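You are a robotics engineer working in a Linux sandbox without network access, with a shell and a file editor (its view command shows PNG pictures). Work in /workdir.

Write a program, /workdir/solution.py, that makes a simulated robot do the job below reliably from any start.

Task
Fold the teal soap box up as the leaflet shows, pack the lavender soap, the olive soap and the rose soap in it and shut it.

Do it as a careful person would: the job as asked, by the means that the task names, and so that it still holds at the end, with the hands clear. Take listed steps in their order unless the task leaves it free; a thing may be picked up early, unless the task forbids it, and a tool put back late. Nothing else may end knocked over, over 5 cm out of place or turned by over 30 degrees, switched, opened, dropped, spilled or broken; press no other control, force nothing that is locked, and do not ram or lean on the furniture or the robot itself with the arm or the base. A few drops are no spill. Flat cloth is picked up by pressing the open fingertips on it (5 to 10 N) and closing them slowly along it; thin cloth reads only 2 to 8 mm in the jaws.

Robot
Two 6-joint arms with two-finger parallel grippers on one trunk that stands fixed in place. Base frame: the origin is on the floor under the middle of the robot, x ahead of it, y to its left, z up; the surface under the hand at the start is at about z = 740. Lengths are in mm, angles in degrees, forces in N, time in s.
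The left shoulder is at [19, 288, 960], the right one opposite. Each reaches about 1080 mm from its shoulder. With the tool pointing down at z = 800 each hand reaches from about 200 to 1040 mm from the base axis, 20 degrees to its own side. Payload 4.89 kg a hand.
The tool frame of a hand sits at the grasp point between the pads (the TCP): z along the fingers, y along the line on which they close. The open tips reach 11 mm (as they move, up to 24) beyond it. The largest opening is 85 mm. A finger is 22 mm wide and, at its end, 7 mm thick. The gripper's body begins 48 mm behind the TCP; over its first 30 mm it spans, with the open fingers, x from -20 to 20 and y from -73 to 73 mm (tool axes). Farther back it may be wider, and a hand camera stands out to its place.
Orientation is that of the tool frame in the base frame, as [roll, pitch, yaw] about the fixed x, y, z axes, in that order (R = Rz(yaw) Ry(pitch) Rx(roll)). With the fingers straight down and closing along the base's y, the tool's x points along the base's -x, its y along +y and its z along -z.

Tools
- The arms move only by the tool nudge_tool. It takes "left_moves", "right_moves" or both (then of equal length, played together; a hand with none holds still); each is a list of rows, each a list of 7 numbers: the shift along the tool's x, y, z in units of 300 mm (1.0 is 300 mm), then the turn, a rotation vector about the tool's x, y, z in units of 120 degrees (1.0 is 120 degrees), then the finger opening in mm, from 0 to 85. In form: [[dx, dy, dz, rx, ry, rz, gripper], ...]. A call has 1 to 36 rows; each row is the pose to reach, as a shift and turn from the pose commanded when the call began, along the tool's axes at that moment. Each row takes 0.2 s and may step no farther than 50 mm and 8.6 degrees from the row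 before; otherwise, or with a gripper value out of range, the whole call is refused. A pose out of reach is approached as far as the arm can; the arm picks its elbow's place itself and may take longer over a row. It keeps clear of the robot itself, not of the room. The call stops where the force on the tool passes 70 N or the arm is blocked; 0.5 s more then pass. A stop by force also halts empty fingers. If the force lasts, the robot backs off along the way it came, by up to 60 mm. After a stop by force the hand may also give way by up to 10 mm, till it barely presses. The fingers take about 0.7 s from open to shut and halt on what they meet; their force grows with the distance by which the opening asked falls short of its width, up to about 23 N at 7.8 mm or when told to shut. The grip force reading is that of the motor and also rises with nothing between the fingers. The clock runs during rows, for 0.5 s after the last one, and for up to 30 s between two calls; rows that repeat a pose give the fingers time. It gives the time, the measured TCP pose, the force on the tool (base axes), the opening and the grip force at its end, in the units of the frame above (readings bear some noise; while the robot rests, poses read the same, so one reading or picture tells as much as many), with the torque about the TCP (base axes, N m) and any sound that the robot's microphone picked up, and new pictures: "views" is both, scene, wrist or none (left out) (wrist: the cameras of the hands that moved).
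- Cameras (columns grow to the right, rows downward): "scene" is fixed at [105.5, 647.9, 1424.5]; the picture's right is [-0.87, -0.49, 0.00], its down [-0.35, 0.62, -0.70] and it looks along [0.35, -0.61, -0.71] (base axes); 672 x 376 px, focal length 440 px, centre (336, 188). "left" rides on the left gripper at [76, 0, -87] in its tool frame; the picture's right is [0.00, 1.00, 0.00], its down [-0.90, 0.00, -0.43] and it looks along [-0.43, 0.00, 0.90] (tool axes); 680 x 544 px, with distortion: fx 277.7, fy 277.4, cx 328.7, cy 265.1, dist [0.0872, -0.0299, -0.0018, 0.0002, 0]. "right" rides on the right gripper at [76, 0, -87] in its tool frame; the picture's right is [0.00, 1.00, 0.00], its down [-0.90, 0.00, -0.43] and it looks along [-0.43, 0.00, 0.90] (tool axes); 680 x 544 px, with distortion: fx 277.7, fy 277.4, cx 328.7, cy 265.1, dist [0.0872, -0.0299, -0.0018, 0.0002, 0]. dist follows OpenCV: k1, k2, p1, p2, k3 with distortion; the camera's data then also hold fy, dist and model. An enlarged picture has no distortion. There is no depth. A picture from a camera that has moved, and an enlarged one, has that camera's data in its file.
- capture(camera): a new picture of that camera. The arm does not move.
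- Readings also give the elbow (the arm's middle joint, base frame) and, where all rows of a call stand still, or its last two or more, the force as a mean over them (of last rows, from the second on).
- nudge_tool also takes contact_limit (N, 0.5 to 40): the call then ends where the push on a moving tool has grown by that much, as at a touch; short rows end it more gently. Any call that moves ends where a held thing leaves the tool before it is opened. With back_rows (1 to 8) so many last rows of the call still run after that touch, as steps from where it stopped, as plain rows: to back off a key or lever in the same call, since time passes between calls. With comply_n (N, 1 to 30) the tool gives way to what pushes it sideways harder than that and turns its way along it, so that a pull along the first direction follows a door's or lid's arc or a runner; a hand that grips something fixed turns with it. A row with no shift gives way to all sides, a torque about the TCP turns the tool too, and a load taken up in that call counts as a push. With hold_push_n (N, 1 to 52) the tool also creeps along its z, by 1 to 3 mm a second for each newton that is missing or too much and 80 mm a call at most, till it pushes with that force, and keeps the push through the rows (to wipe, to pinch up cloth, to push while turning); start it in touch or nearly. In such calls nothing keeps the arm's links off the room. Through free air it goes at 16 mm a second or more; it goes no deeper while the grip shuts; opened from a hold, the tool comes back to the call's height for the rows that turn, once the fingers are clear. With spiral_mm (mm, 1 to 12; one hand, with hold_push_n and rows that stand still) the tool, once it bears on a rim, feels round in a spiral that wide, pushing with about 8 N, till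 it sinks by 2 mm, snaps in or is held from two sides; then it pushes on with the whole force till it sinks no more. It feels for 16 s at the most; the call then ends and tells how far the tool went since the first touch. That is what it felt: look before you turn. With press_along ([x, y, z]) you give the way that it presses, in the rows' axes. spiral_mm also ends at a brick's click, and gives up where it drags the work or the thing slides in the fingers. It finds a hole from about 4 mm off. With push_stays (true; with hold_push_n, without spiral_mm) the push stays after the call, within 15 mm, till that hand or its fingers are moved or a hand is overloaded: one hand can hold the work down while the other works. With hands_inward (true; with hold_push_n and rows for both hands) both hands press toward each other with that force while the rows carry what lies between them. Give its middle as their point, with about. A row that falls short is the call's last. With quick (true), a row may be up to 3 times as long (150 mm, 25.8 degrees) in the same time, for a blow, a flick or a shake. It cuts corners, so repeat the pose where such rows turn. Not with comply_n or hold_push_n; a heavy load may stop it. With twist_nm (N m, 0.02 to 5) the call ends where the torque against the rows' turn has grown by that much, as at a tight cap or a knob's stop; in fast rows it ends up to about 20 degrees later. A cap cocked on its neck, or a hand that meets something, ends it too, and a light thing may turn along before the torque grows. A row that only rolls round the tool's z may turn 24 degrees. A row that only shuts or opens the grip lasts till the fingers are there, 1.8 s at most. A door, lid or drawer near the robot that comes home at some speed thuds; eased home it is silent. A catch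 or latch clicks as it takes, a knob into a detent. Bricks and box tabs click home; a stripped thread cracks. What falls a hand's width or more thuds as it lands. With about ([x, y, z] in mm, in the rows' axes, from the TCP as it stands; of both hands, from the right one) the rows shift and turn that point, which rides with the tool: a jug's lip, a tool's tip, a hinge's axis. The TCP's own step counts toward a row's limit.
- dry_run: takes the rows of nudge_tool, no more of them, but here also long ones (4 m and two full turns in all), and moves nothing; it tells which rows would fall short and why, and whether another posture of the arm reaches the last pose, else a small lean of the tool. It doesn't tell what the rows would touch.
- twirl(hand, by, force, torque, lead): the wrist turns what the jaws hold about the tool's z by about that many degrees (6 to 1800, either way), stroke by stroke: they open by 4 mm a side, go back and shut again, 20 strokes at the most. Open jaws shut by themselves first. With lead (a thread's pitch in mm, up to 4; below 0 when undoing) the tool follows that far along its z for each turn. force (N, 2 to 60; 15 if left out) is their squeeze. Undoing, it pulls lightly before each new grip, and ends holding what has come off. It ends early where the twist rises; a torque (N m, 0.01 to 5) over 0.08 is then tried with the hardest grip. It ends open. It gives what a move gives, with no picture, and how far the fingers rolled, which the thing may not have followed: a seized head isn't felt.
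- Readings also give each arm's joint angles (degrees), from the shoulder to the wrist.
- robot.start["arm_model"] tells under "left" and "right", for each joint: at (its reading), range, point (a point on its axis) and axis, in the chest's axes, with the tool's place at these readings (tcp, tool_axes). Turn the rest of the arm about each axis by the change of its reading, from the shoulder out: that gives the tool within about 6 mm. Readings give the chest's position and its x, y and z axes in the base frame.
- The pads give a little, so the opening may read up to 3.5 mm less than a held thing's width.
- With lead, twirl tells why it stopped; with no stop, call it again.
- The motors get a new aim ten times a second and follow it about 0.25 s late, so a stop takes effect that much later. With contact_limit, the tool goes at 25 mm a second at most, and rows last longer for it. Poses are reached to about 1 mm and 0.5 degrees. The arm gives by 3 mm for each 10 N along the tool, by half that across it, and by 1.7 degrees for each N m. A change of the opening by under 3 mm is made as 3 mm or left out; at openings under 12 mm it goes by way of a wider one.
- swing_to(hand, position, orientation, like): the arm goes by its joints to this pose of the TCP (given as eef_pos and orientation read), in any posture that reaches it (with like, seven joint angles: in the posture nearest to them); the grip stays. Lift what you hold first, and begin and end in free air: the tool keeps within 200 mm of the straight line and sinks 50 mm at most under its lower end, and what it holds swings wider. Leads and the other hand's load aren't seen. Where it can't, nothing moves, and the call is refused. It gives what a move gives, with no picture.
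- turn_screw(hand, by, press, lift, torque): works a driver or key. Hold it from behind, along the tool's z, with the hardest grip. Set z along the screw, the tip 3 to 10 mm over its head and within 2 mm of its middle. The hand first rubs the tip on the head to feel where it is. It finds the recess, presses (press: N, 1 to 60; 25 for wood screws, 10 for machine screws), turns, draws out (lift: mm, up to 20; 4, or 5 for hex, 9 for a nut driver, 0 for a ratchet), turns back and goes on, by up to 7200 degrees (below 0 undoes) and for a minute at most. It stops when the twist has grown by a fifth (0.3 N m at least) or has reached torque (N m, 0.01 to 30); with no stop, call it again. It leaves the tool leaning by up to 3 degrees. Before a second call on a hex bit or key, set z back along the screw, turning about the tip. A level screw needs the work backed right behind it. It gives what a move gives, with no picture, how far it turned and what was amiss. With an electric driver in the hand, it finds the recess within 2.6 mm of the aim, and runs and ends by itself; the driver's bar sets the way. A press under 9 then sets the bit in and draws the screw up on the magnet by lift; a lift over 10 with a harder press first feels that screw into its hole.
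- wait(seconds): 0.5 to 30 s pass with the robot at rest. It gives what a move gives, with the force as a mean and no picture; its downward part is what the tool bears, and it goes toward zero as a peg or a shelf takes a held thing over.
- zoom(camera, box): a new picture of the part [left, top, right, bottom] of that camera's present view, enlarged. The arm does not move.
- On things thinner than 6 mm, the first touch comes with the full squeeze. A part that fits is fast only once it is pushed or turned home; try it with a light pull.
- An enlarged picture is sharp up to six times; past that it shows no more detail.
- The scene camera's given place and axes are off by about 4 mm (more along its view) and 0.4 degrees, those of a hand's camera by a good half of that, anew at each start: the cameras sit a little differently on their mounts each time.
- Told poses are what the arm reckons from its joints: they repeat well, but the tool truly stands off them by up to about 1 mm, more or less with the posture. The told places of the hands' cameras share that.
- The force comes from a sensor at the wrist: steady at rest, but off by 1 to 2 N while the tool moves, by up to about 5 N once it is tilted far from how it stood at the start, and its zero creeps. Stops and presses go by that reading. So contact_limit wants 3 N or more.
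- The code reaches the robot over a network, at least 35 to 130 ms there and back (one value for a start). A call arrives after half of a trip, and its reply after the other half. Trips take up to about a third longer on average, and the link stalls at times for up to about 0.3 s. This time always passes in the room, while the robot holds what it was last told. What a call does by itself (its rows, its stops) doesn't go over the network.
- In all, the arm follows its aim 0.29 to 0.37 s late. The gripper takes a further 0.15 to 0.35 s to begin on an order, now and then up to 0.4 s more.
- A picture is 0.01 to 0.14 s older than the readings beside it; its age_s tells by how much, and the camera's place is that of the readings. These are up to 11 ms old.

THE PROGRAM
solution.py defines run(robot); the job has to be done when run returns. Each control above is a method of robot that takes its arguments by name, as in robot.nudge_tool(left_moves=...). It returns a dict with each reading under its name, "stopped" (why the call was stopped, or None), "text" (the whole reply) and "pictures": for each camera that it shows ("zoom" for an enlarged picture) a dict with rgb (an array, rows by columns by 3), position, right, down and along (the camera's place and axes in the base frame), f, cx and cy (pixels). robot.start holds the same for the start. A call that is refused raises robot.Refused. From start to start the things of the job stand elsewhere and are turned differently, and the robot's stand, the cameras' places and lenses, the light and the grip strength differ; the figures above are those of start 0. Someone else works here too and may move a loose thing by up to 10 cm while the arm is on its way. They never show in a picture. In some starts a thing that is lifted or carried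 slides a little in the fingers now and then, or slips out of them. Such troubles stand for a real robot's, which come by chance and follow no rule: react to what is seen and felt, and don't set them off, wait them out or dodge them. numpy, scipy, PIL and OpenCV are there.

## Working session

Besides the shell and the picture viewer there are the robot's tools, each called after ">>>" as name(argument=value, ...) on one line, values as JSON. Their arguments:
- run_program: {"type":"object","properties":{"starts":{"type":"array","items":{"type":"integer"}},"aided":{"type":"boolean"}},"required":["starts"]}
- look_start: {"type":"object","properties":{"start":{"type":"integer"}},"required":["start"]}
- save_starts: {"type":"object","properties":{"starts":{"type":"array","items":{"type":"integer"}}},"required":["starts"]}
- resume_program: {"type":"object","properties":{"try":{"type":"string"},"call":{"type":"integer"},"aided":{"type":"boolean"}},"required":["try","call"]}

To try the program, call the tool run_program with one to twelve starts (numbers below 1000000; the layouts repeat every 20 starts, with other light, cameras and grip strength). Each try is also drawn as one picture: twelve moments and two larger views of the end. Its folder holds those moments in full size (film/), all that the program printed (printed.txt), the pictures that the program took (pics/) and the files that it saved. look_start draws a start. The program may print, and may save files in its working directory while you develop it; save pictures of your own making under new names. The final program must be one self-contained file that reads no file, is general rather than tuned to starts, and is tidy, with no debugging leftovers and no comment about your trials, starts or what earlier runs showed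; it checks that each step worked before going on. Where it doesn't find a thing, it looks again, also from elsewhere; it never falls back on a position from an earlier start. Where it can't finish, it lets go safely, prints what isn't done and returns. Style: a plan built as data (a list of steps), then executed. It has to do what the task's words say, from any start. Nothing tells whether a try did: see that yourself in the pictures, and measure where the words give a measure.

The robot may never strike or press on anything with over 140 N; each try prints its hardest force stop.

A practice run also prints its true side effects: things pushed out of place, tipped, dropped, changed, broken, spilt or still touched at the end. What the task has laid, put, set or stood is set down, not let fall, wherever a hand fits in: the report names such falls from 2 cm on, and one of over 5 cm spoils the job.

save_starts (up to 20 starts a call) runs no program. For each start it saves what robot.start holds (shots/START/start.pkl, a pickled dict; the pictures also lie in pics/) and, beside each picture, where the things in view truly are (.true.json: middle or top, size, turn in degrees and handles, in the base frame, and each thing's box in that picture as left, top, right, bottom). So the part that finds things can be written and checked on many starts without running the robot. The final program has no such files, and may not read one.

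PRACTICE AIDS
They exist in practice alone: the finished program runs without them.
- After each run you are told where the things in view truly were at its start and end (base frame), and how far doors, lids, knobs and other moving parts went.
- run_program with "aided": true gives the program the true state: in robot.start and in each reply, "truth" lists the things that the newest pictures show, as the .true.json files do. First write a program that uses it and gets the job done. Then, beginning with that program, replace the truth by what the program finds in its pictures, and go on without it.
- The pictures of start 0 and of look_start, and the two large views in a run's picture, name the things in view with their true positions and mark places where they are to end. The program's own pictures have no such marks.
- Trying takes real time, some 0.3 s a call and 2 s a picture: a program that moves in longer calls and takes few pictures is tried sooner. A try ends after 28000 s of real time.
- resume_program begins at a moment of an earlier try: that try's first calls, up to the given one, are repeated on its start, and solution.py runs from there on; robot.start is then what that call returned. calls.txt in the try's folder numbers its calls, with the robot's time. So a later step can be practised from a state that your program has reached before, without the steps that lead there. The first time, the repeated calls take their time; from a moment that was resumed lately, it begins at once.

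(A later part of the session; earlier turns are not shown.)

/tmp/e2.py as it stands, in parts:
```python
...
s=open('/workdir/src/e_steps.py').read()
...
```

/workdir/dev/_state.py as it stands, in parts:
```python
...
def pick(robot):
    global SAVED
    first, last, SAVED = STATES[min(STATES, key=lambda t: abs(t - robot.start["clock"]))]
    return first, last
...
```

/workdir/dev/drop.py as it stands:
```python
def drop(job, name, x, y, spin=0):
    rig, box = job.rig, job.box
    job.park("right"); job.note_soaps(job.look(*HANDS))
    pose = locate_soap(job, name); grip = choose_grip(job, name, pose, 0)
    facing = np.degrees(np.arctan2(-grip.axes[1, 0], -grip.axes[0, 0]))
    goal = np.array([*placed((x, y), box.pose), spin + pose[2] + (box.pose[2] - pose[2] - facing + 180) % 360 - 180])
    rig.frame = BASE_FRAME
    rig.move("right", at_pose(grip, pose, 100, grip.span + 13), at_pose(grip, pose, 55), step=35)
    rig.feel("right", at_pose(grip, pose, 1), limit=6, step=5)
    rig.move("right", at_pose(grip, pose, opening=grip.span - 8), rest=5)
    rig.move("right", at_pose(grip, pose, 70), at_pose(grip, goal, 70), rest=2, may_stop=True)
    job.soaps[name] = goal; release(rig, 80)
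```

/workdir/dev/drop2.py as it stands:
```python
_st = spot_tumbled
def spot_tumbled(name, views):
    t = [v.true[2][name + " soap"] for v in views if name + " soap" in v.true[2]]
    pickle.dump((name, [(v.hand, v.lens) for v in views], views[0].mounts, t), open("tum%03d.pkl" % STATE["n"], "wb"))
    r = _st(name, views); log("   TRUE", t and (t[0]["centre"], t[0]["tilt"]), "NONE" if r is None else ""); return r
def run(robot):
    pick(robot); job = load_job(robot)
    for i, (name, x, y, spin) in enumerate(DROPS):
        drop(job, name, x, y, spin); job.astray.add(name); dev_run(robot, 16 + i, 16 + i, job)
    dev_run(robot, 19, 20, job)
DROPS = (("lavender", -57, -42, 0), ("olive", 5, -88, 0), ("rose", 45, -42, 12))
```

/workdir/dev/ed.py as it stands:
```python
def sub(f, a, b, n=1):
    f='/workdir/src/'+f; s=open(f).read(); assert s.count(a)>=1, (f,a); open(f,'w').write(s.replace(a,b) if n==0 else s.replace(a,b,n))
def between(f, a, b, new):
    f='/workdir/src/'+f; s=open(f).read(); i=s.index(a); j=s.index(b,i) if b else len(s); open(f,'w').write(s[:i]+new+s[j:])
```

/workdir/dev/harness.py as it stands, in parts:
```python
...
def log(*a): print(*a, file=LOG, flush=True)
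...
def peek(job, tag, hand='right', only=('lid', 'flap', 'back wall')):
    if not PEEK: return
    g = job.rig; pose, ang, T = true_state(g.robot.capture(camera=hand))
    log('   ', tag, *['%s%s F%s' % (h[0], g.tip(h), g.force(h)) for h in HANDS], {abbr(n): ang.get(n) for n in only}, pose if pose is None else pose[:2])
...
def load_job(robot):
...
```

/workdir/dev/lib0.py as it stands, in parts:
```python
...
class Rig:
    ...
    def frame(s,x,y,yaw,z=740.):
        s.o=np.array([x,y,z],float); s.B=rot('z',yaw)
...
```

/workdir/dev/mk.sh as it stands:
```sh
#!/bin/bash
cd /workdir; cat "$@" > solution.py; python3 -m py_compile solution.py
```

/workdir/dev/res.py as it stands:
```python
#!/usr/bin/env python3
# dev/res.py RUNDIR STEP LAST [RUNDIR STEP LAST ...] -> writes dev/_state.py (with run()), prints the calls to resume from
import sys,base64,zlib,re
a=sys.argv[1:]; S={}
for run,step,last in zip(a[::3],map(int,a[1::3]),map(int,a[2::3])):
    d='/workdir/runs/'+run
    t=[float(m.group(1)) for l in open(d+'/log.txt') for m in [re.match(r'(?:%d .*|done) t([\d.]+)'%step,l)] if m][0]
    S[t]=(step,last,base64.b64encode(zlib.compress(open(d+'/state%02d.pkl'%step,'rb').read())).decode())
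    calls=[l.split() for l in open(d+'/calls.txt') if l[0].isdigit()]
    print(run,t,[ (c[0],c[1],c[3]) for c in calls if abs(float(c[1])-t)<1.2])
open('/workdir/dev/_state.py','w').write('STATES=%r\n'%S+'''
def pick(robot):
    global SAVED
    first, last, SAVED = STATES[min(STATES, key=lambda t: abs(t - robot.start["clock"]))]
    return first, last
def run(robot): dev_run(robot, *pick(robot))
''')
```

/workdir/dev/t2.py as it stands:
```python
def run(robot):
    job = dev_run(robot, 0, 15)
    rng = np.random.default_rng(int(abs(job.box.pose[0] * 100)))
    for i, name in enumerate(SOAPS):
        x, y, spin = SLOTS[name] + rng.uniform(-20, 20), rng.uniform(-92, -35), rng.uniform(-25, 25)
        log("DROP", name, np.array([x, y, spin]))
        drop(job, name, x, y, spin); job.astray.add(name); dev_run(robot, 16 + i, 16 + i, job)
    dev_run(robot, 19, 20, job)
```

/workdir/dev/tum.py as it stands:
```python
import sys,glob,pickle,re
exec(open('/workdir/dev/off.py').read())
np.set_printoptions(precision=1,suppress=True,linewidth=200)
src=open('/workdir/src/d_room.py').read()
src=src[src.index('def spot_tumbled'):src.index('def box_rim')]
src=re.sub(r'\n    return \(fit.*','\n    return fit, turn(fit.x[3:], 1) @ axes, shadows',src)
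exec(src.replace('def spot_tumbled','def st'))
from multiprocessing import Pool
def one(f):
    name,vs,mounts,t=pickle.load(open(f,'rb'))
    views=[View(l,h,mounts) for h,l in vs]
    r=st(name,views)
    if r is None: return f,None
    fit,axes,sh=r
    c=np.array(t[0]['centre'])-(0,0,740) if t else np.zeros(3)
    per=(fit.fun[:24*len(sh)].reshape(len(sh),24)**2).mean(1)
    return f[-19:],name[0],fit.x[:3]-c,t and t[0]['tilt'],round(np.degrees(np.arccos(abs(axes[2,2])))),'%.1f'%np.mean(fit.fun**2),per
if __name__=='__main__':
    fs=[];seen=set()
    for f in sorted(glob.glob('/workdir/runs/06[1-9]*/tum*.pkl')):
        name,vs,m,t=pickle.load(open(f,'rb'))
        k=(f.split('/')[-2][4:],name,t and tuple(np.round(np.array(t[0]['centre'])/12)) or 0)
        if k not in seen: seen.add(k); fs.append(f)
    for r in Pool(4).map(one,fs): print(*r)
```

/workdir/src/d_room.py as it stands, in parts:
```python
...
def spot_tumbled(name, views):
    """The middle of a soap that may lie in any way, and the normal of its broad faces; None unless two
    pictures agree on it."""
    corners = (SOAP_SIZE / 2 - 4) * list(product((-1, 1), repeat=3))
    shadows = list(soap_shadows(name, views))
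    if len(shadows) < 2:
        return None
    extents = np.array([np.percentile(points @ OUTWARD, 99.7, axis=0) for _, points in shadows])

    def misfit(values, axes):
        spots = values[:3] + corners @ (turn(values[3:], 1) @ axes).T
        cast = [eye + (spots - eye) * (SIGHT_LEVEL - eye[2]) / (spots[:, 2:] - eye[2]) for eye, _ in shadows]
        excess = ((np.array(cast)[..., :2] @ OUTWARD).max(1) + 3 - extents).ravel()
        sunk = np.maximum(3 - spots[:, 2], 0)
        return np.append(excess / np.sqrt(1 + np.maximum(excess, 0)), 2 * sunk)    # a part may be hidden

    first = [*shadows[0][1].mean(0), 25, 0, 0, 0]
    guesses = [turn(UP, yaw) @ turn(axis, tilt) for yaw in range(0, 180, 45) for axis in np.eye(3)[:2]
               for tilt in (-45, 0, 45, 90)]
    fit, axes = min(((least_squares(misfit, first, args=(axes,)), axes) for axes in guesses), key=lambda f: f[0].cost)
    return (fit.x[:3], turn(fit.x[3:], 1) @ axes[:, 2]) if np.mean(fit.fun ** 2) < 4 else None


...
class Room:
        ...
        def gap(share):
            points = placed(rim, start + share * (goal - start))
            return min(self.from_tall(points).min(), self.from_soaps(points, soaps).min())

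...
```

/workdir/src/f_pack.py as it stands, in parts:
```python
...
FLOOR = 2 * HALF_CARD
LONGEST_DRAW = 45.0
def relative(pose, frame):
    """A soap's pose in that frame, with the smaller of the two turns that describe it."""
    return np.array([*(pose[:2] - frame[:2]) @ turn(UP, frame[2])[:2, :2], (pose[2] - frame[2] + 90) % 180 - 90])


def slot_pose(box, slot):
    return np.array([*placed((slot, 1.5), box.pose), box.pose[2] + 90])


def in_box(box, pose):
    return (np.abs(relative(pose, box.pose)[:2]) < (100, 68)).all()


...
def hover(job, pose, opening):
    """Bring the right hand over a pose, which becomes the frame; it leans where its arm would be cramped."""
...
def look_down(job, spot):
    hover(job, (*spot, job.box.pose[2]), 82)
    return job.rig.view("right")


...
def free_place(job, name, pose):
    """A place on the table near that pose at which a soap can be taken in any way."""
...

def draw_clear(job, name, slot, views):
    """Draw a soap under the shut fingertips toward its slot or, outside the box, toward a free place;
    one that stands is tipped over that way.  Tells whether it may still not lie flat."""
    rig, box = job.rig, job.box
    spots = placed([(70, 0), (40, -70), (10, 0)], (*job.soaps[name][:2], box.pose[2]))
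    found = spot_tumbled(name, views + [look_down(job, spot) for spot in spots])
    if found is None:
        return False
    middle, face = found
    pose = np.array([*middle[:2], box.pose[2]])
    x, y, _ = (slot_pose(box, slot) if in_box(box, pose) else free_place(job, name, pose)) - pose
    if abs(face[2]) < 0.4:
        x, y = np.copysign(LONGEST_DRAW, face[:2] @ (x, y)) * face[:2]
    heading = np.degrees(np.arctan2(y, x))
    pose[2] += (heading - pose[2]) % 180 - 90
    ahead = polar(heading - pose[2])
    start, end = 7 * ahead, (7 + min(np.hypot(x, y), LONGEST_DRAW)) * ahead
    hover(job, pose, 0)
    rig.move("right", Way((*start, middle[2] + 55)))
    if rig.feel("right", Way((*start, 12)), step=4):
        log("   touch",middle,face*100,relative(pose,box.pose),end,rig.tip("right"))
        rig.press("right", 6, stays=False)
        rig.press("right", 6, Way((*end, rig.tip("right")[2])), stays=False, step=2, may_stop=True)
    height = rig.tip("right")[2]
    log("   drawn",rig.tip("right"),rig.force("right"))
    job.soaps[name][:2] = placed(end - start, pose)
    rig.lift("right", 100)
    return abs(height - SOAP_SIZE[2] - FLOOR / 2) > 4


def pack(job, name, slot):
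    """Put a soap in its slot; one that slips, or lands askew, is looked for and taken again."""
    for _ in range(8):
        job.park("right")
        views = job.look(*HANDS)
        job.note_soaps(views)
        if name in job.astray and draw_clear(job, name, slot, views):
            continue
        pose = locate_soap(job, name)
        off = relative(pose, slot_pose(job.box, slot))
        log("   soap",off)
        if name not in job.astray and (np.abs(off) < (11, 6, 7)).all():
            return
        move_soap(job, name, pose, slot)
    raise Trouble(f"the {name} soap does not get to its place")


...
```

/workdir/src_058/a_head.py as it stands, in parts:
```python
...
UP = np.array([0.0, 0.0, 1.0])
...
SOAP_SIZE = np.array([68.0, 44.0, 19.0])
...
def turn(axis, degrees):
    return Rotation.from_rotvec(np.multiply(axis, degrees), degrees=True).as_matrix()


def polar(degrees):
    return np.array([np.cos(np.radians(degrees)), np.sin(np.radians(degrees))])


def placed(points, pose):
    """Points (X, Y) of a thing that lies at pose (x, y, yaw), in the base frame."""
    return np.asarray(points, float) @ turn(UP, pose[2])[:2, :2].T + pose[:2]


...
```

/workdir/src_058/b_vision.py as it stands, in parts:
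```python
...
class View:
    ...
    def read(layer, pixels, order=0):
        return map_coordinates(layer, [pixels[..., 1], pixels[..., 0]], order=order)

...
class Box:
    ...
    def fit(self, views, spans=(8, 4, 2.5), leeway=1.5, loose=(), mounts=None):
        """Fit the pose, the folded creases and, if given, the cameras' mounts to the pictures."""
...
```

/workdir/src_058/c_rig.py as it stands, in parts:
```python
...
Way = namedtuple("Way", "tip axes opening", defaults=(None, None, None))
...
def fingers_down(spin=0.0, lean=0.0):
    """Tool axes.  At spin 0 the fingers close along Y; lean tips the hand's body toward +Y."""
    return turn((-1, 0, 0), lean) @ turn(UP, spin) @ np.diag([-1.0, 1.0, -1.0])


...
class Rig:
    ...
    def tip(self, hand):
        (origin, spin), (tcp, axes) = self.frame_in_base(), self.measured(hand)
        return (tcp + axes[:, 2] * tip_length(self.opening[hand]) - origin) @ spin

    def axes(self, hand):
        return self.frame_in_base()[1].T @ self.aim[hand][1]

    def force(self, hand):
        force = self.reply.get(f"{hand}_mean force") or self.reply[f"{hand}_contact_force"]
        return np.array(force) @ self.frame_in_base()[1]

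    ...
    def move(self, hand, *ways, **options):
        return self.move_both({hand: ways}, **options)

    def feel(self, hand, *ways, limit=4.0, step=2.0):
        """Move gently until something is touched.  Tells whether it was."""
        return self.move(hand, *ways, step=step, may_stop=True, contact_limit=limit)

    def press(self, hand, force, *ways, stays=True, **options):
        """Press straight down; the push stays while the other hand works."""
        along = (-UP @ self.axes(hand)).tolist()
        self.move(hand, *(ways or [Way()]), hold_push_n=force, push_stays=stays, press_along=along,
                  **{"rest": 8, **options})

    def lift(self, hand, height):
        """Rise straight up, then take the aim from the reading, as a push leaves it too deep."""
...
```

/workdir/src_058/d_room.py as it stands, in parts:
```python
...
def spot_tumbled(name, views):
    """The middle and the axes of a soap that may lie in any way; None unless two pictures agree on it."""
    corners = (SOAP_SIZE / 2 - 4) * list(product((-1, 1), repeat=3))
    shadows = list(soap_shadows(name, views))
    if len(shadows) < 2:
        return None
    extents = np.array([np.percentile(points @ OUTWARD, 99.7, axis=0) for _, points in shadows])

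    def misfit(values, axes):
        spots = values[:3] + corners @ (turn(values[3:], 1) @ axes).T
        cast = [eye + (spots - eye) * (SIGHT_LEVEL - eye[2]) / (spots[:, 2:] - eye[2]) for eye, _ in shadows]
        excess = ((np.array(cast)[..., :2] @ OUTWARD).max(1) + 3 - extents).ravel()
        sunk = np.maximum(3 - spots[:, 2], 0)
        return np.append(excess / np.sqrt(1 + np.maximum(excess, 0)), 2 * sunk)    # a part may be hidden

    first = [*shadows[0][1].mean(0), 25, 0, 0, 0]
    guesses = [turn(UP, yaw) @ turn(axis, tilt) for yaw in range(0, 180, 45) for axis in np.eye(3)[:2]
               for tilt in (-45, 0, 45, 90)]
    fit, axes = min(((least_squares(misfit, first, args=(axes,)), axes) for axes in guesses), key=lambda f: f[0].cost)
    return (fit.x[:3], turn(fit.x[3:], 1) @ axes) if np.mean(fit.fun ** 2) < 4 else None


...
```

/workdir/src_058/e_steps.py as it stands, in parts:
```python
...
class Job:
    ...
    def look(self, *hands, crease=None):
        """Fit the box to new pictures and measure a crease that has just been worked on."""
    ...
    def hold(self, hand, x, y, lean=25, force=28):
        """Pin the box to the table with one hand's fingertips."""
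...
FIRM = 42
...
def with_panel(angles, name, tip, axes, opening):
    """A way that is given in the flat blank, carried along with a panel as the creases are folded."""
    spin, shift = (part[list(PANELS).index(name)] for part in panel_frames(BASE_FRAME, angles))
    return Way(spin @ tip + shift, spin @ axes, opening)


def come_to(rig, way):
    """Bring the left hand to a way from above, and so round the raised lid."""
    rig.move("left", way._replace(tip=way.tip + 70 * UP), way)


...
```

```bash
cd /workdir; python3 - <<'E'
exec(open('/workdir/dev/ed.py').read())
between('f_pack.py','def draw_clear','def pack(','''def way_to_draw(job, name, slot, middle, axes):
    """Where the fingertips bear on a soap and by what shift they draw it.  A flat one goes toward its slot
    or, outside the box, a free place; one that leans slides down by its ridge; one that stands tips over."""
    box = job.box
    pose = np.array([*middle[:2], box.pose[2]])
    shift = ((slot_pose(box, slot) if in_box(box, pose) else free_place(job, name, pose)) - pose)[:2]
    upward = axes * np.sign(axes[2])
    if upward[2, 2] > 0.94:
        return middle[:2], shift * LONGEST_DRAW / max(np.linalg.norm(shift), LONGEST_DRAW)
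    ridge = (middle + upward @ ((SOAP_SIZE / 2 - 2) * (upward[2] > 0.25)))[:2]
    ahead = upward[:2, 2] / np.linalg.norm(upward[:2, 2])
    if upward[2, 2] > 0.25:
        return ridge - 4 * ahead, LONGEST_DRAW * ahead
    ahead *= np.sign(ahead @ shift)
    return ridge + 7 * ahead, LONGEST_DRAW * ahead


def draw_clear(job, name, slot, views):
    """Draw a soap that has gone astray clear under the shut fingertips.  Tells whether it may still not lie flat."""
    rig, yaw = job.rig, job.box.pose[2]
    spots = placed([(70, 0), (40, -70), (10, 0)], (*job.soaps[name][:2], yaw))
    found = spot_tumbled(name, views + [look_down(job, spot) for spot in spots])
    if found is None:
        return False
    start, (x, y) = way_to_draw(job, name, slot, *found)
    hover(job, (*start, yaw + (np.degrees(np.arctan2(y, x)) - yaw) % 180 - 90), 0)
    rig.move("right", Way((0, 0, found[0][2] + 55)))
    if rig.feel("right", Way((0, 0, 12)), step=4):
        log("   touch",found[0],found[1][2]*100,relative(rig.frame,job.box.pose),np.array([x,y]),rig.tip("right"))
        end = (x, y, rig.tip("right")[2]) @ turn(UP, rig.frame[2])
        rig.press("right", 6, stays=False)
        rig.press("right", 6, Way(end), stays=False, step=2, may_stop=True)
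    height = rig.tip("right")[2]
    log("   drawn",rig.tip("right"),rig.force("right"))
    job.soaps[name][:2] = found[0][:2] + (x, y)
    rig.lift("right", 100)
    return abs(height - SOAP_SIZE[2] - FLOOR / 2) > 4


''')
sub('d_room.py','"""The middle of a soap that may lie in any way, and the normal of its broad faces; None unless two\n    pictures agree on it."""','"""The middle and the axes of a soap that may lie in any way; None unless two pictures agree on it."""')
sub('d_room.py','@ axes[:, 2]) if np.mean(fit.fun ** 2) < 4 else None','@ axes) if np.median(np.abs(fit.fun)) < 1.6 else None')
E
sed -i "s/'%.1f'%np.mean(fit.fun\*\*2),per/'%.1f'%np.median(np.abs(fit.fun))/" dev/tum.py; python3 dev/tum.py | awk '{printf "%s ", $NF}'; echo
sed -n '/^def raise_back_wall/,$p' src/e_steps.py
```

```text
1.0 0.5 0.5 0.7 0.6 0.7 0.9 0.6 0.6 0.5 0.5 0.7 1.2 0.4 0.6 0.7 0.4 0.4 1.3 0.7 0.4 0.7 0.8 0.4 0.6 0.5 0.8 0.5 0.5 0.8 0.8 0.7 0.5 0.5 0.3 0.4 0.9 0.7 None 0.5 
def raise_back_wall(job):
    """Push the lid upright from behind to set the back wall's crease."""
    rig, box = job.rig, job.box
    at, length = section((0, 71.5), (0, 1)), 215

    def behind(angle):
        lean = np.interp(angle, (30, 100), (42, 20))
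        return Way(at(*(length - 13) * polar(angle) + (8, 0)), crosswise("left", lean), 0)

    start_back_crease(job)
    job.hold("right", 0, -15)
    job.look("left")
    rig.move("left", Way(at(length + 45, 200), crosswise("left", 42), 0), Way(at(length + 35, 40)))
    rig.move("left", *map(behind, np.linspace(12, 101, 23)), rest=2)
    peek(job, "up")
    rig.wait(CREASE_SECONDS)
    rig.move("left", *map(behind, np.linspace(101, 38, 12)), Way(at(length + 10, 130)), Way(at(length + 10, 220)))
    box.angles["back wall"] = 45.0
    job.park(*HANDS)
    job.look(*HANDS, crease="back wall")
    if box.angles["back wall"] < 35:
        raise Trouble("the back wall has not come up")


def with_panel(angles, name, tip, axes, opening):
    """A way that is given in the flat blank, carried along with a panel as the creases are folded."""
    spin, shift = (part[list(PANELS).index(name)] for part in panel_frames(BASE_FRAME, angles))
    return Way(spin @ tip + shift, spin @ axes, opening)


def come_to(rig, way):
    """Bring the left hand to a way from above, and so round the raised lid."""
    rig.move("left", way._replace(tip=way.tip + 70 * UP), way)


def bend_in_pinch(job, name, tip, axes, bend, sink=0.0):
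    """Pinch a panel of the raised lid and turn it about its crease, the lid sinking so far meanwhile."""
    rig, angles = job.rig, job.box.angles
    now, rest = angles[name], SET_PER_DEGREE * bend - 5

    def way(angle, opening=0, off=0.0):
        sunk = angles["back wall"] - sink * np.clip((angle - rest) / (bend - rest), 0, 1)
        return with_panel({**angles, name: angle, "back wall": sunk}, name, tip - off * axes[:, 2], axes, opening)

    come_to(rig, way(now, 30, 50))
    rig.move("left", way(now, 30), step=10)
    rig.move("left", way(now), rest=4)
    peek(job, "grip %.1f" % rig.gap("left"), only=(name, "lid", "flap", "back wall"))
    try:
        carry_card(rig, "left", map(way, np.linspace(now, bend, 24)))
        peek(job, "bent %.1f" % rig.gap("left"), only=(name, "lid", "flap", "back wall"))
        rig.wait(CREASE_SECONDS)
        carry_card(rig, "left", map(way, np.linspace(bend, rest, 10)))
    finally:
        rig.move("left", Way(opening=24), rest=3)
        rig.move("left", Way(rig.tip("left") - 55 * rig.axes("left")[:, 2]))


def fold_wing(job, end):
    """Turn a wing up in a pinch, then squeeze it toward the lid so that it rests at a right angle."""
    rig, angles, name, sign = job.rig, job.box.angles, f"{end} wing", ENDS[end]
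    axes = turn(UP, -15 * sign) @ fingers_down(0, 90)

    def way(out, front, behind, off=0.0):
        tip = np.array([sign * (106 + out), 214, (front - behind) / 2])
        return with_panel(angles, "lid", tip - off * axes[:, 2], axes, front + behind)

    job.hold("right", 0, -15, force=FIRM)
    job.look("left")
    if angles[name] < 55:
        bend_in_pinch(job, name, np.array([sign * 128, 208, 0]), axes, 115)
        job.park("left")
        job.look("left", crease=name)
    bend = 153
    for _ in range(3):
        if not 55 <= angles[name] < 88:
            break
        sweep = [way(*(26 * polar(angle)), np.interp(angle, (118, 145), (9, 2))) for angle in np.linspace(115, bend, 4)]
        come_to(rig, way(24, 26, 10, 45))
        rig.move("left", way(24, 26, 10), way(8, 26, 10), step=10)
        rig.move("left", *sweep, step=3, rest=3)
        peek(job, "squeezed %.1f" % rig.gap("left"), only=(name, "lid", "flap", "back wall"))
        rig.wait(CREASE_SECONDS)
        rig.move("left", *sweep[::-1], way(18, 26, 10), step=5)
        rig.move("left", way(18, 26, 10, 50))
        job.park("left")
        job.look("left", crease=name)
        bend += np.clip((90 - angles[name]) / SET_PER_DEGREE, 0, 8)
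    if not 85 <= angles[name] <= 115:
        raise Trouble(f"the {name} rests at {angles[name]:.0f} degrees")


def crease_flap(job):
    """The flap is only bent to a right angle: what spring is left in it holds the lid shut."""
    angles = job.box.angles
    job.park("right")
    hold_front(job)
    job.look("left")
    if angles["flap"] < 38:
        bend_in_pinch(job, "flap", np.array([20, 264, 0]), fingers_down(0, 90), 90, sink=8)
    job.park(*HANDS)
    job.look(*HANDS, crease="flap")
    if not 35 <= angles["flap"] <= 75:
        raise Trouble(f"the flap rests at {angles['flap']:.0f} degrees")
```

```bash
cd /workdir; for d in runs/063*; do echo "== $d"; sed -n '/^11 make_room/,/^15 crease/p' $d/log.txt | grep -E "got|squeezed|w=|TROUBLE" | sed -E "s/ +/ /g; s/r\[[^]]*\] F\[[^]]*\]//; s/'lid.*//" | tr '\n' ';' | cut -c1-620; echo; done
```

```text
== runs/063_start120
 got [501.2 96.2 -6.2] [0.]; L38 0.94 bw=21/-0.0 ; L41 0.93 bw=46/20.8 ; L43 0.95 fw=67/0.1 ; squeezed 14.1 l[ 83.9 167.8 107.7] F[ 4.7 0.3 -0.1]  {'fw': 153.9, ; L44 0.96 fw=91/0.1 ; L46 0.95 nw=69/0.2 ; squeezed 13.1 l[-83.1 171.1 103.7] F[-3.6 -0.6 0.4]  {'nw': 157.6, ; L47 0.93 nw=95/0.2 ;

== runs/063_start125
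 L36 0.94 bw=22/-0.0 ; L39 0.93 bw=46/21.2 ; L41 0.96 fw=67/0.0 ; squeezed 13.9 l[ 83.5 167.2 107.8] F[2.5 0.6 0.3]  {'fw': 154.6, ; L42 0.95 fw=92/0.0 ; L44 0.95 nw=68/0.0 ; squeezed 14.4 l[-83.3 170.7 104.4] F[-0.7 2. -0.9]  {'nw': 155.1, ; L45 0.95 nw=91/0.0 ;

== runs/063_start128
 L36 0.95 bw=21/-0.0 ; L39 0.94 e[1.9 1.7 0.1] bw=46/21.0 ; L41 0.96 e[2.1 1. 0.4] fw=67/0.0 ; squeezed 13.4 l[ 84.4 172.4 102.9] F[ 3.8 -0.3 2.3]  {'fw': 153.6, ; L42 0.96 e[ 2.2 1.3 -0. ] fw=92/0.0 ; L44 0.95 nw=69/0.0 ; squeezed 14.1 l[-83.9 174.7 101.2] F[-5.4 0.2 2.1]  {'nw': 155.1, ; L45 0.95 nw=94/0.0 ;

== runs/063_start132
 L36 0.94 bw=21/-0.0 ; L39 0.94 bw=46/20.3 ; L41 0.96 fw=69/0.1 ; squeezed 14.7 l[ 84. 167.1 107.7] F[ 3.6 -1. 1.1]  {'fw': 152.9, ; L42 0.97 fw=92/0.1 ; L44 0.95 nw=68/0.1 ; squeezed 11.5 l[-83.7 171.3 103.3] F[-6.3 0.1 1.6]  {'nw': 159.3, ; L45 0.96 nw=97/0.1 ;

== runs/063_start136
 L36 0.95 bw=21/-0.0 ; L39 0.94 bw=46/20.3 ; L41 0.97 fw=68/0.0 ; squeezed 14.4 l[ 83.8 170.7 104.7] F[ 7.8 -1. 1.4]  {'fw': 152.7, ; L42 0.96 fw=88/0.0 ; squeezed 11.6 l[ 83.4 176.7 97.5] F[6.2 0. 2.2]  {'fw': 160.0, ; L43 0.96 fw=92/0.0 ; L45 0.96 nw=69/0.0 ; squeezed 13.6 l[-83.4 180.5 93.7] F[-1. -0.4 1. ]  {'nw': 155.9, ; L46 0.93 nw=95/0.0 ;

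== runs/063_start137
 L36 0.95 e[0.4 2. 0. ] bw=21/20.0 ; L39 0.95 e[ 1.2 2.5 -0. ] bw=46/45.0 ; L41 0.96 fw=68/0.1 ; squeezed 13.2 l[ 84. 171. 104.5] F[ 3.4 -2.3 0.9]  {'fw': 155.9, ; L42 0.95 fw=94/0.1 ; L44 0.95 nw=68/0.1 ; squeezed 13.7 l[-84.1 176.3 99. ] F[-6.4 -1.5 1.5]  {'nw': 154.7, ; L45 0.93 nw=93/0.1 ;

== runs/063_start138
 got [436.6 127.8 -15.2] [0.]; L38 0.95 bw=21/-0.0 ; L41 0.95 bw=46/20.5 ; L43 0.96 fw=68/0.0 ; squeezed 14.5 l[ 88. 170.5 110.7] F[13.4 9.4 3.6]  {'fw': 102.2, ; L44 0.94 fw=68/0.0 ; squeezed 11.2 l[ 86.5 171. 110.6] F[14.1 9.4 3.8]  {'fw': 104.4, ; L45 0.95 fw=69/0.0 ; squeezed 6.5 l[ 82.3 169.5 106.2] F[ 7.5 3.3 -2.1]  {'fw': 172.0, ; L46 0.93 fw=104/0.0 ;TROUBLE a move ended early (out of reach); got [487. 160.2 -6.1] [0.]; L55 0.95 nw=68/0.0 ; squeezed 13.9 l[-82.5 171. 103.6] F[-3.9 3.2 -0.9]  {'nw': 156.3, ; L56 0.92 nw=95/0.0 ;

== runs/063_start139
 L36 0.94 e[ 1.8 -0.3 -0. ] bw=21/-0.0 ; L39 0.94 bw=46/20.6 ; L41 0.96 fw=67/0.0 ; squeezed 13.3 l[ 84.1 169.7 106. ] F[ 3.8 -0.3 -0.3]  {'fw': 155.6, ; L42 0.98 fw=93/0.0 ; L44 0.96 nw=68/0.0 ; squeezed 14.3 l[-83.3 171.4 103.3] F[-3.3 1.5 -0.9]  {'nw': 155.1, ; L45 0.95 nw=94/0.0 ;
```

```bash
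cd /workdir; sed -n '/^11 make_room/,/^14 fold/p' runs/063_start138/log.txt | cut -c1-200 | sed -E 's/ +/ /g' | head -22; sed -n '/^13 fold/,/^14 fold/p' runs/063_start139/log.txt | cut -c1-200 | sed -E 's/ +/ /g'; awk '$2>640 && $2<690' runs/063_start138/calls.txt | tr '\n' ';' | cut -c1-900; ls runs/063_start138/pics | head -3
```

```text
11 make_room t482.1
 slid left [436. 128. -15.] 2.7 [-1.2 -0.2 -0.5]
 got [436.6 127.8 -15.2] [0.]
12 raise_back_wall t504.8
 L36 0.89 e[ 0.7 -2.1 -0.2] 
 grip 2.7 l[ 0. 103.1 9.6] F[-6.5 1.6 24.5] r[-101.9 0.2 26.2] F[-0.1 0.8 0.4] {'lid': 0.3, 'flap': None, 'bw': -0.0} [436. 129.]
 tipped [-2.4 -3.3 2.5] [-4.5 -0.3 24. ]
 down [0.2 1.1 2.3]
 L38 0.95 bw=21/-0.0 
 up l[ -0.4 40.4 198.2] F[-0.9 2.1 -1. ] r[ -0.2 -15.7 6. ] F[-3.3 -3.3 27.2] {'lid': 14.6, 'flap': 1.4, 'bw': 90.6} [437. 129.]
 L41 0.95 bw=46/20.5 
13 fold_wing t593.1
 grip 2.7 l[128.2 166. 100.9] F[-0.9 3.1 -2.3] r[ -0.1 -15.9 6. ] F[-5. -6.2 43.2] {'fw': 0.1, 'lid': None, 'flap': None, 'bw': 46.1} [437. 129.]
 bent 3.2 l[ 84. 146.5 120.1] F[-0.8 2.3 0.1] r[ 0. -15.7 6. ] F[-3.7 -4.8 42.7] {'fw': 114.2, 'lid': 2.5, 'flap': 1.4, 'bw': 44.1} [438. 129.]
 L43 0.96 fw=68/0.0 
 squeezed 14.5 l[ 88. 170.5 110.7] F[13.4 9.4 3.6] r[ -2.6 -14.3 5.9] F[-9.8 -0.4 43.2] {'fw': 102.2, 'lid': None, 'flap': 1.4, 'bw': 47.2} [434. 131.]
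 L44 0.94 fw=68/0.0 
 squeezed 11.2 l[ 86.5 171. 110.6] F[14.1 9.4 3.8] r[ 0. -16. 5.9] F[-12.2 -0.1 43.7] {'fw': 104.4, 'lid': None, 'flap': 1.4, 'bw': 47.4} [430. 132.]
 L45 0.95 fw=69/0.0 
 squeezed 6.5 l[ 82.3 169.5 106.2] F[ 7.5 3.3 -2.1] r[ 2.4 -16. 5.9] F[-11.1 1.5 43.2] {'fw': 172.0, 'lid': -0.1, 'flap': 1.3, 'bw': 46.6} [430. 132.]
 L46 0.93 fw=104/0.0 
14 fold_wing t724.5
13 fold_wing t567.2
 L40 0.96 e[ 1.8 -0.3 -0.1] 
 grip 2.9 l[127.8 166.6 99.8] F[ 0.3 -0.8 0.3] r[ -0.4 -14.7 7. ] F[-6.7 -7.2 42.2] {'fw': -0.1, 'lid': None, 'flap': None, 'bw': 45.4} [483. 155.]
 bent 3.1 l[ 83.7 146.5 119.1] F[-2.6 -0.3 -1.1] r[ -0.2 -14.4 7. ] F[-4.7 -5.9 41.6] {'fw': 113.8, 'lid': 2.9, 'flap': 1.3, 'bw': 43.3} [484. 155.]
 L41 0.96 fw=67/0.0 
 squeezed 13.3 l[ 84.1 169.7 106. ] F[ 3.8 -0.3 -0.3] r[ 0.1 -14.7 6.6] F[-3.6 -4.6 41.4] {'fw': 155.6, 'lid': 0.5, 'flap': 1.3, 'bw': 44.5} [484. 156.]
 L42 0.98 fw=93/0.0 
14 fold_wing t639.5
244 642.6 s nudge_tool;245 644.8 s nudge_tool;246 648.7 s nudge_tool;247 648.8 s capture;248 657.4 s wait;249 660.2 s nudge_tool;250 661.4 s nudge_tool;251 665.8 s nudge_tool;252 665.9 s capture;253 671.5 s nudge_tool;254 673.7 s nudge_tool;255 677.7 s nudge_tool;256 677.8 s capture;257 686.4 s wait;258 689.4 s nudge_tool;
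000_left.json
000_left.png
000_right.json
```

```bash
cd /workdir; ls runs/063_start138/pics | grep png | sed -n 45,62p | tr '\n' ' '; grep -n "^24[0-9] " runs/063_start138/calls.txt | cut -c1-60 | tr '\n' ';'; ls runs/063_start138/film | head -20 | tr '\n' ' '
```

```text
1049_right.png 1052_left.png 1053_right.png 1055_left.png 1056_right.png 1058_left.png 1059_right.png 1062_right.png 1064_left.png 1065_right.png 1068_left.png 1069_right.png 1071_left.png 1072_right.png 1074_left.png 1075_right.png 1078_left.png 1079_right.png 240:240 633.7 s nudge_tool;241:241 635.1 s nudge_tool;242:242 637.3 s nudge_tool;243:243 637.4 s capture;244:244 642.6 s nudge_tool;245:245 644.8 s nudge_tool;246:246 648.7 s nudge_tool;247:247 648.8 s capture;248:248 657.4 s wait;249:249 660.2 s nudge_tool;00_0s.png 01_54s.png 02_113s.png 03_195s.png 04_310s.png 05_491s.png 06_815s.png 07_1007s.png 08_1247s.png 09_1543s.png 10_1901s.png 11_2235s.png 
```

```bash
cd /workdir; ls runs/063_start138/pics | grep -E "^24[0-9].*png" | tr '\n' ' '; python3 - <<'E'
from PIL import Image
import glob,re
a=Image.open('/workdir/runs/063_start138/pics/247_right.png')
calls=[l.split() for l in open('/workdir/runs/063_start139/calls.txt') if l[0].isdigit()]
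caps=[c for c in calls if c[3]=='capture' and 567<float(c[1])<639]
print(caps)
b=Image.open(glob.glob('/workdir/runs/063_start139/pics/%03d_*.png'%int(caps[4][0]))[0])
w=Image.new('RGB',(1200,450))
for i,p in enumerate((a,b)):
    w.paste(p.rotate(180).crop((140,40,540,340)).resize((600,450),Image.LANCZOS),(600*i,0))
w.save('/tmp/w.png')
E
```

```text
242_left.png Traceback (most recent call last):
  File "<stdin>", line 3, in <module>
    fp = builtins.open(filename, "rb")
FileNotFoundError: [Errno 2] No such file or directory: '/workdir/runs/063_start138/pics/247_right.png'
```

View /tmp/w.png

```text
The path /tmp/w.png does not exist. Please provide a valid path.
```

```bash
cd /workdir; ls runs/063_start138/pics | grep -E "^2[3-6][0-9]_.*png" | tr '\n' ' '; echo;  ls runs/063_start139/pics | grep -E "^2[1-5][0-9]_.*png" | tr '\n' ' '; awk '$4=="capture" && $2>567 && $2<640 {printf "%s:%s ",$1,$2}' runs/063_start139/calls.txt
```

```text
232_left.png 233_right.png 237_right.png 242_left.png 253_left.png 254_right.png 258_left.png 262_right.png 268_left.png 269_right.png 
211_right.png 218_left.png 219_right.png 221_left.png 222_right.png 227_right.png 231_left.png 242_left.png 243_right.png 247_left.png 252_right.png 257_left.png 258_right.png 215:567.3 216:567.5 220:577.9 224:586.9 227:593.7 233:611.2 237:622.6 242:639.6 
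```

```bash
cd /workdir; python3 - <<'E'
from PIL import Image
import glob,re,os
def pics(d):
    calls=[l.split() for l in open(d+'/calls.txt') if l[0].isdigit()]
    caps=[float(c[1]) for c in calls if c[3]=='capture']
    fs=sorted((f for f in glob.glob(d+'/pics/*.png') if not os.path.basename(f).startswith('000')),key=lambda f:int(os.path.basename(f).split('_')[0]))
    return len(caps),len(fs),list(zip(caps,fs))
for d,lo,hi in (('/workdir/runs/063_start138',630,690),('/workdir/runs/063_start139',605,630)):
    n,m,z=pics(d); print(n,m,[(t,os.path.basename(f)) for t,f in z if lo<t<hi])
E
```

```text
420 420 [(637.4, '287_left.png'), (648.8, '291_right.png'), (665.9, '297_left.png'), (677.8, '301_right.png')]
136 136 [(611.2, '277_left.png'), (622.6, '281_right.png')]
```

```bash
cd /workdir; python3 - <<'E'
from PIL import Image
a=Image.open('/workdir/runs/063_start138/pics/291_right.png'); b=Image.open('/workdir/runs/063_start139/pics/281_right.png')
w=Image.new('RGB',(1360,544))
for i,p in enumerate((a,b)): w.paste(p,(680*i,0))
w.save('/tmp/w.png')
E
```

```text
(no output)
```

View /tmp/w.png

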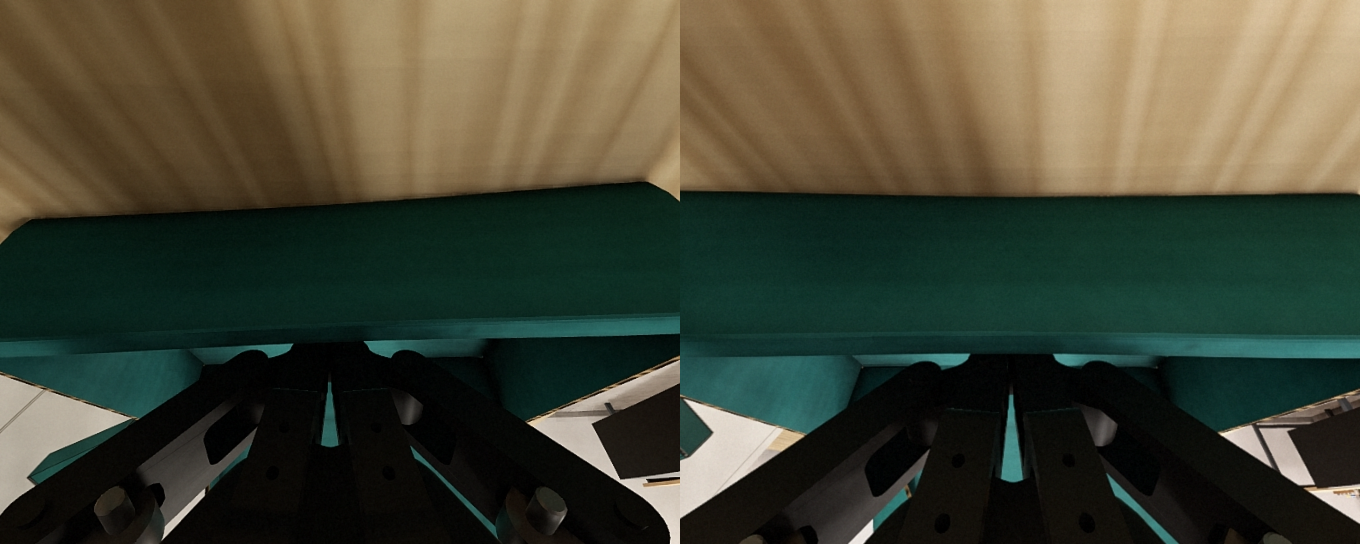

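```bash
cd /workdir
python3 dev/res.py 063_start138 13 13; cat > dev/t3.py <<'E'
from PIL import Image
def run(robot):
    pick(robot); job = load_job(robot); rig = job.rig; angles = job.box.angles; name = "far wing"; sign = 1
    angles[name] = 68.0
    job.hold("right", 0, -15, force=FIRM); job.look("left", crease=name); log(job.box.pose, angles["back wall"], angles["lid"], angles["flap"])
    axes = turn(UP, -15 * sign) @ fingers_down(0, 90)
    def way(out, front, behind, off=0.0):
        tip = np.array([sign * (106 + out), 214, (front - behind) / 2])
        return with_panel(angles, "lid", tip - off * axes[:, 2], axes, front + behind)
    def shot(tag):
        peek(job, tag + " %.1f" % rig.gap("left"), hand="left", only=(name, "lid", "flap", "back wall"))
        Image.fromarray(robot.capture(camera="left")["pictures"]["left"]["rgb"]).save("s_%s.png" % tag)
    sweep = [way(*(26 * polar(angle)), np.interp(angle, (118, 145), (9, 2))) for angle in np.linspace(115, 153, 4)]
    come_to(rig, way(24, 26, 10, 45))
    rig.move("left", way(24, 26, 10), way(8, 26, 10), step=10, rest=2); shot("a")
    for k, w in enumerate([way(2, 25.2, 9.7), way(-4, 24.5, 9.4), *sweep]):
        rig.move("left", w, step=3, rest=2); shot("b%d" % k)
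E
dev/mk.sh src/*.py dev/harness.py dev/_state.py dev/t3.py
```

```text
063_start138 593.1 [('224', '593.1', 'nudge_tool'), ('225', '593.4', 'capture'), ('226', '593.5', 'capture')]
```

>>> resume_program(try="063_start138", call=243, aided=true)

```text
start 138: the program ran to its end; ended at 661 s after 24 calls; force stops 0; side effects: wr gift box is still touched; wr gift box lid is still touched; wr gift box right dust is still touched; picture: runs/064_start138/film.png
truly, at the start (base frame, mm): teal soap box middle [414.0, 82.0, 741.0], turned -7.0 degrees; lavender soap middle [592.0, -183.0, 749.0], turned -20.0 degrees; teal soap box inside top [414.0, 84.0, 743.0], turned -7.0 degrees; olive soap middle [508.0, -263.0, 749.0], turned -166.0 degrees; rose soap middle [339.0, -178.0, 749.0], turned -153.0 degrees; box leaflet middle [743.0, 143.0, 873.0], turned -100.0 degrees; teal soap box right back ear middle [549.0, 159.0, 741.0], turned to 0.0 degrees (shut 90.0, open 0.0); teal soap box right lid wing middle [550.0, 252.0, 741.0], turned to 0.0 degrees (shut 90.0, open 0.0); teal soap box right side middle [537.0, 66.0, 741.0], turned to 0.0 degrees (shut 90.0, open 0.0); teal soap box lid middle [437.0, 264.0, 741.0], turned to -0.0 degrees (shut 90.0, open 0.0); teal soap box back wall middle [426.0, 176.0, 741.0], turned to -0.0 degrees (shut 90.0, open 0.0); teal soap box lid flap middle [447.0, 348.0, 741.0], turned to 0.0 degrees (shut 90.0, open 0.0); teal soap box right front ear middle [525.0, -30.0, 741.0], turned to -0.0 degrees (shut 90.0, open 0.0); teal soap box front wall middle [402.0, -12.0, 741.0], turned to -0.0 degrees (shut 90.0, open 0.0); teal soap box left lid wing middle [324.0, 281.0, 741.0], turned to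 0.0 degrees (shut 90.0, open 0.0); teal soap box wall top middle [399.0, -37.0, 741.0], turned to -0.0 degrees (shut 90.0, open 0.0)
truly, at the end (base frame, mm): teal soap box middle [438.0, 129.0, 741.0], turned -15.0 degrees; lavender soap middle [592.0, -183.0, 749.0], turned -20.0 degrees; teal soap box inside top [438.0, 131.0, 743.0], turned -15.0 degrees; olive soap middle [508.0, -263.0, 749.0], turned -166.0 degrees; teal soap box inner wall middle [421.0, 67.0, 765.0], turned to 90.7 degrees (shut 90.0, open 0.0); teal soap box front wall middle [419.0, 60.0, 764.0], turned to 89.3 degrees (shut 90.0, open 0.0); teal soap box wall top middle [420.0, 63.0, 787.0], turned to 88.4 degrees (shut 90.0, open 0.0); teal soap box right lid wing middle [556.0, 248.0, 829.0], turned to 152.9 degrees (shut 90.0, open 0.0); teal soap box right front ear middle [490.0, 44.0, 764.0], turned to 89.6 degrees (shut 90.0, open 0.0); teal soap box left front ear middle [350.0, 83.0, 764.0], turned to 89.6 degrees (shut 90.0, open 0.0); teal soap box lid flap middle [493.0, 330.0, 882.0], turned to 1.4 degrees (shut 90.0, open 0.0); teal soap box right side middle [536.0, 102.0, 764.0], turned to 89.8 degrees (shut 90.0, open 0.0); teal soap box left side middle [340.0, 156.0, 764.0], turned to 90.6 degrees (shut 90.0, open 0.0); teal soap box lid middle [478.0, 274.0, 821.0], turned to 0.2 degrees (shut 90.0, open 0.0); teal soap box back wall middle [461.0, 214.0, 758.0], turned to 45.6 degrees (shut 90.0, open 0.0); teal soap box right back ear middle [529.0, 175.0, 764.0], turned to 90.4 degrees (shut 90.0, open 0.0)
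truly, parts that move: teal soap box right back ear turns from 90 (shut) to 0 (open) degrees: 0 at the start, -27.9 to 155.2 on the way, 90.4 at the end; teal soap box right lid wing turns from 90 (shut) to 0 (open) degrees: 0 at the start, 0 to 152.9 on the way, 152.9 at the end; teal soap box right side turns from 90 (shut) to 0 (open) degrees: 0 at the start, 0 to 146.5 on the way, 89.8 at the end; teal soap box lid turns from 90 (shut) to 0 (open) degrees: -0 at the start, -0.2 to 14.6 on the way, 0.2 at the end; teal soap box back wall turns from 90 (shut) to 0 (open) degrees: -0 at the start, -0 to 90.6 on the way, 45.6 at the end; teal soap box lid flap turns from 90 (shut) to 0 (open) degrees: 0 at the start, 0 to 1.4 on the way, 1.4 at the end; teal soap box right front ear turns from 90 (shut) to 0 (open) degrees: -0 at the start, -27.9 to 152.3 on the way, 89.6 at the end; teal soap box front wall turns from 90 (shut) to 0 (open) degrees: -0 at the start, -0 to 90.6 on the way, 89.3 at the end
```

```bash
cd /workdir; head -30 runs/064*/log.txt | sed -E 's/ +/ /g' | cut -c1-200
```

```text
 L1 0.96 fw=69/None 
[438.9 129.1 -15.7] 45.807516441703605 0.0 0.0
 a 36.0 l[114.5 165.3 110.2] F[ 0.6 3.4 -2.2] r[ 0. -16. 5.9] F[-3.4 -4.3 42.5] {'fw': 80.4, 'lid': None, 'flap': None, 'bw': 44.2} [438. 129.]
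 b0 36.0 l[108.9 165.6 109.9] F[ 1.3 3.1 -2.9] r[ 0. -16. 5.9] F[-3.6 -4.2 42.5] {'fw': 89.8, 'lid': None, 'flap': 1.4, 'bw': 43.8} [438. 129.]
 b1 32.8 l[102.9 165.4 109.5] F[ 1.7 3.3 -1.9] r[ 0. -15.9 5.9] F[-3.5 -4.1 42.5] {'fw': 99.6, 'lid': None, 'flap': 1.4, 'bw': 43.3} [438. 129.]
 b2 32.8 l[ 96.4 165.8 108.8] F[ 2.9 4. -1.9] r[ 0. -15.9 5.9] F[-3.5 -4.1 42.5] {'fw': 111.5, 'lid': -0.1, 'flap': 1.4, 'bw': 43.7} [438. 129.]
 b3 27.2 l[ 91.3 165.3 109. ] F[ 3.6 2.9 -2.1] r[ 0. -15.9 5.9] F[-3.6 -4. 42.5] {'fw': 123.2, 'lid': 0.7, 'flap': 1.4, 'bw': 43.8} [438. 129.]
 b4 19.6 l[ 87.8 166.2 108.7] F[ 4.8 3.4 -2. ] r[ 0. -15.9 5.9] F[-3.7 -3.8 42.5] {'fw': 138.9, 'lid': 0.6, 'flap': 1.4, 'bw': 45.0} [438. 129.]
 b5 14.5 l[ 84.4 167.7 107.5] F[ 4.4 3.7 -2. ] r[ -0. -15.8 5.9] F[-3.6 -3.8 42.5] {'fw': 152.9, 'lid': 0.2, 'flap': 1.4, 'bw': 45.6} [438. 129.]
```

```bash
cd /workdir; python3 - <<'E'
exec(open('/workdir/dev/ed.py').read())
between('e_steps.py','        sweep = [way(*(26','        peek(job, "squeezed','''        sweep = [way(*(26 * polar(angle)), np.interp(angle, (100, 118, 145), (15, 9, 2)))
                 for angle in np.linspace(100, bend, 5)]
        come_to(rig, way(24, 26, 15, 45))
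        rig.move("left", way(24, 26, 15), way(8, 26, 15), step=10)
        rig.move("left", *sweep, step=3, rest=3)
''')
sub('e_steps.py','way(18, 26, 10), step=5)','way(18, 26, 15), step=5)')
sub('e_steps.py','way(18, 26, 10, 50)','way(18, 26, 15, 50)')
E
grep -n "26, 1[05]" src/e_steps.py
dev/mk.sh src/*.py dev/harness.py dev/drop.py dev/drop2.py dev/t2.py
```

```text
557:        come_to(rig, way(24, 26, 15, 45))
558:        rig.move("left", way(24, 26, 15), way(8, 26, 15), step=10)
562:        rig.move("left", *sweep[::-1], way(18, 26, 15), step=5)
563:        rig.move("left", way(18, 26, 15, 50))
```

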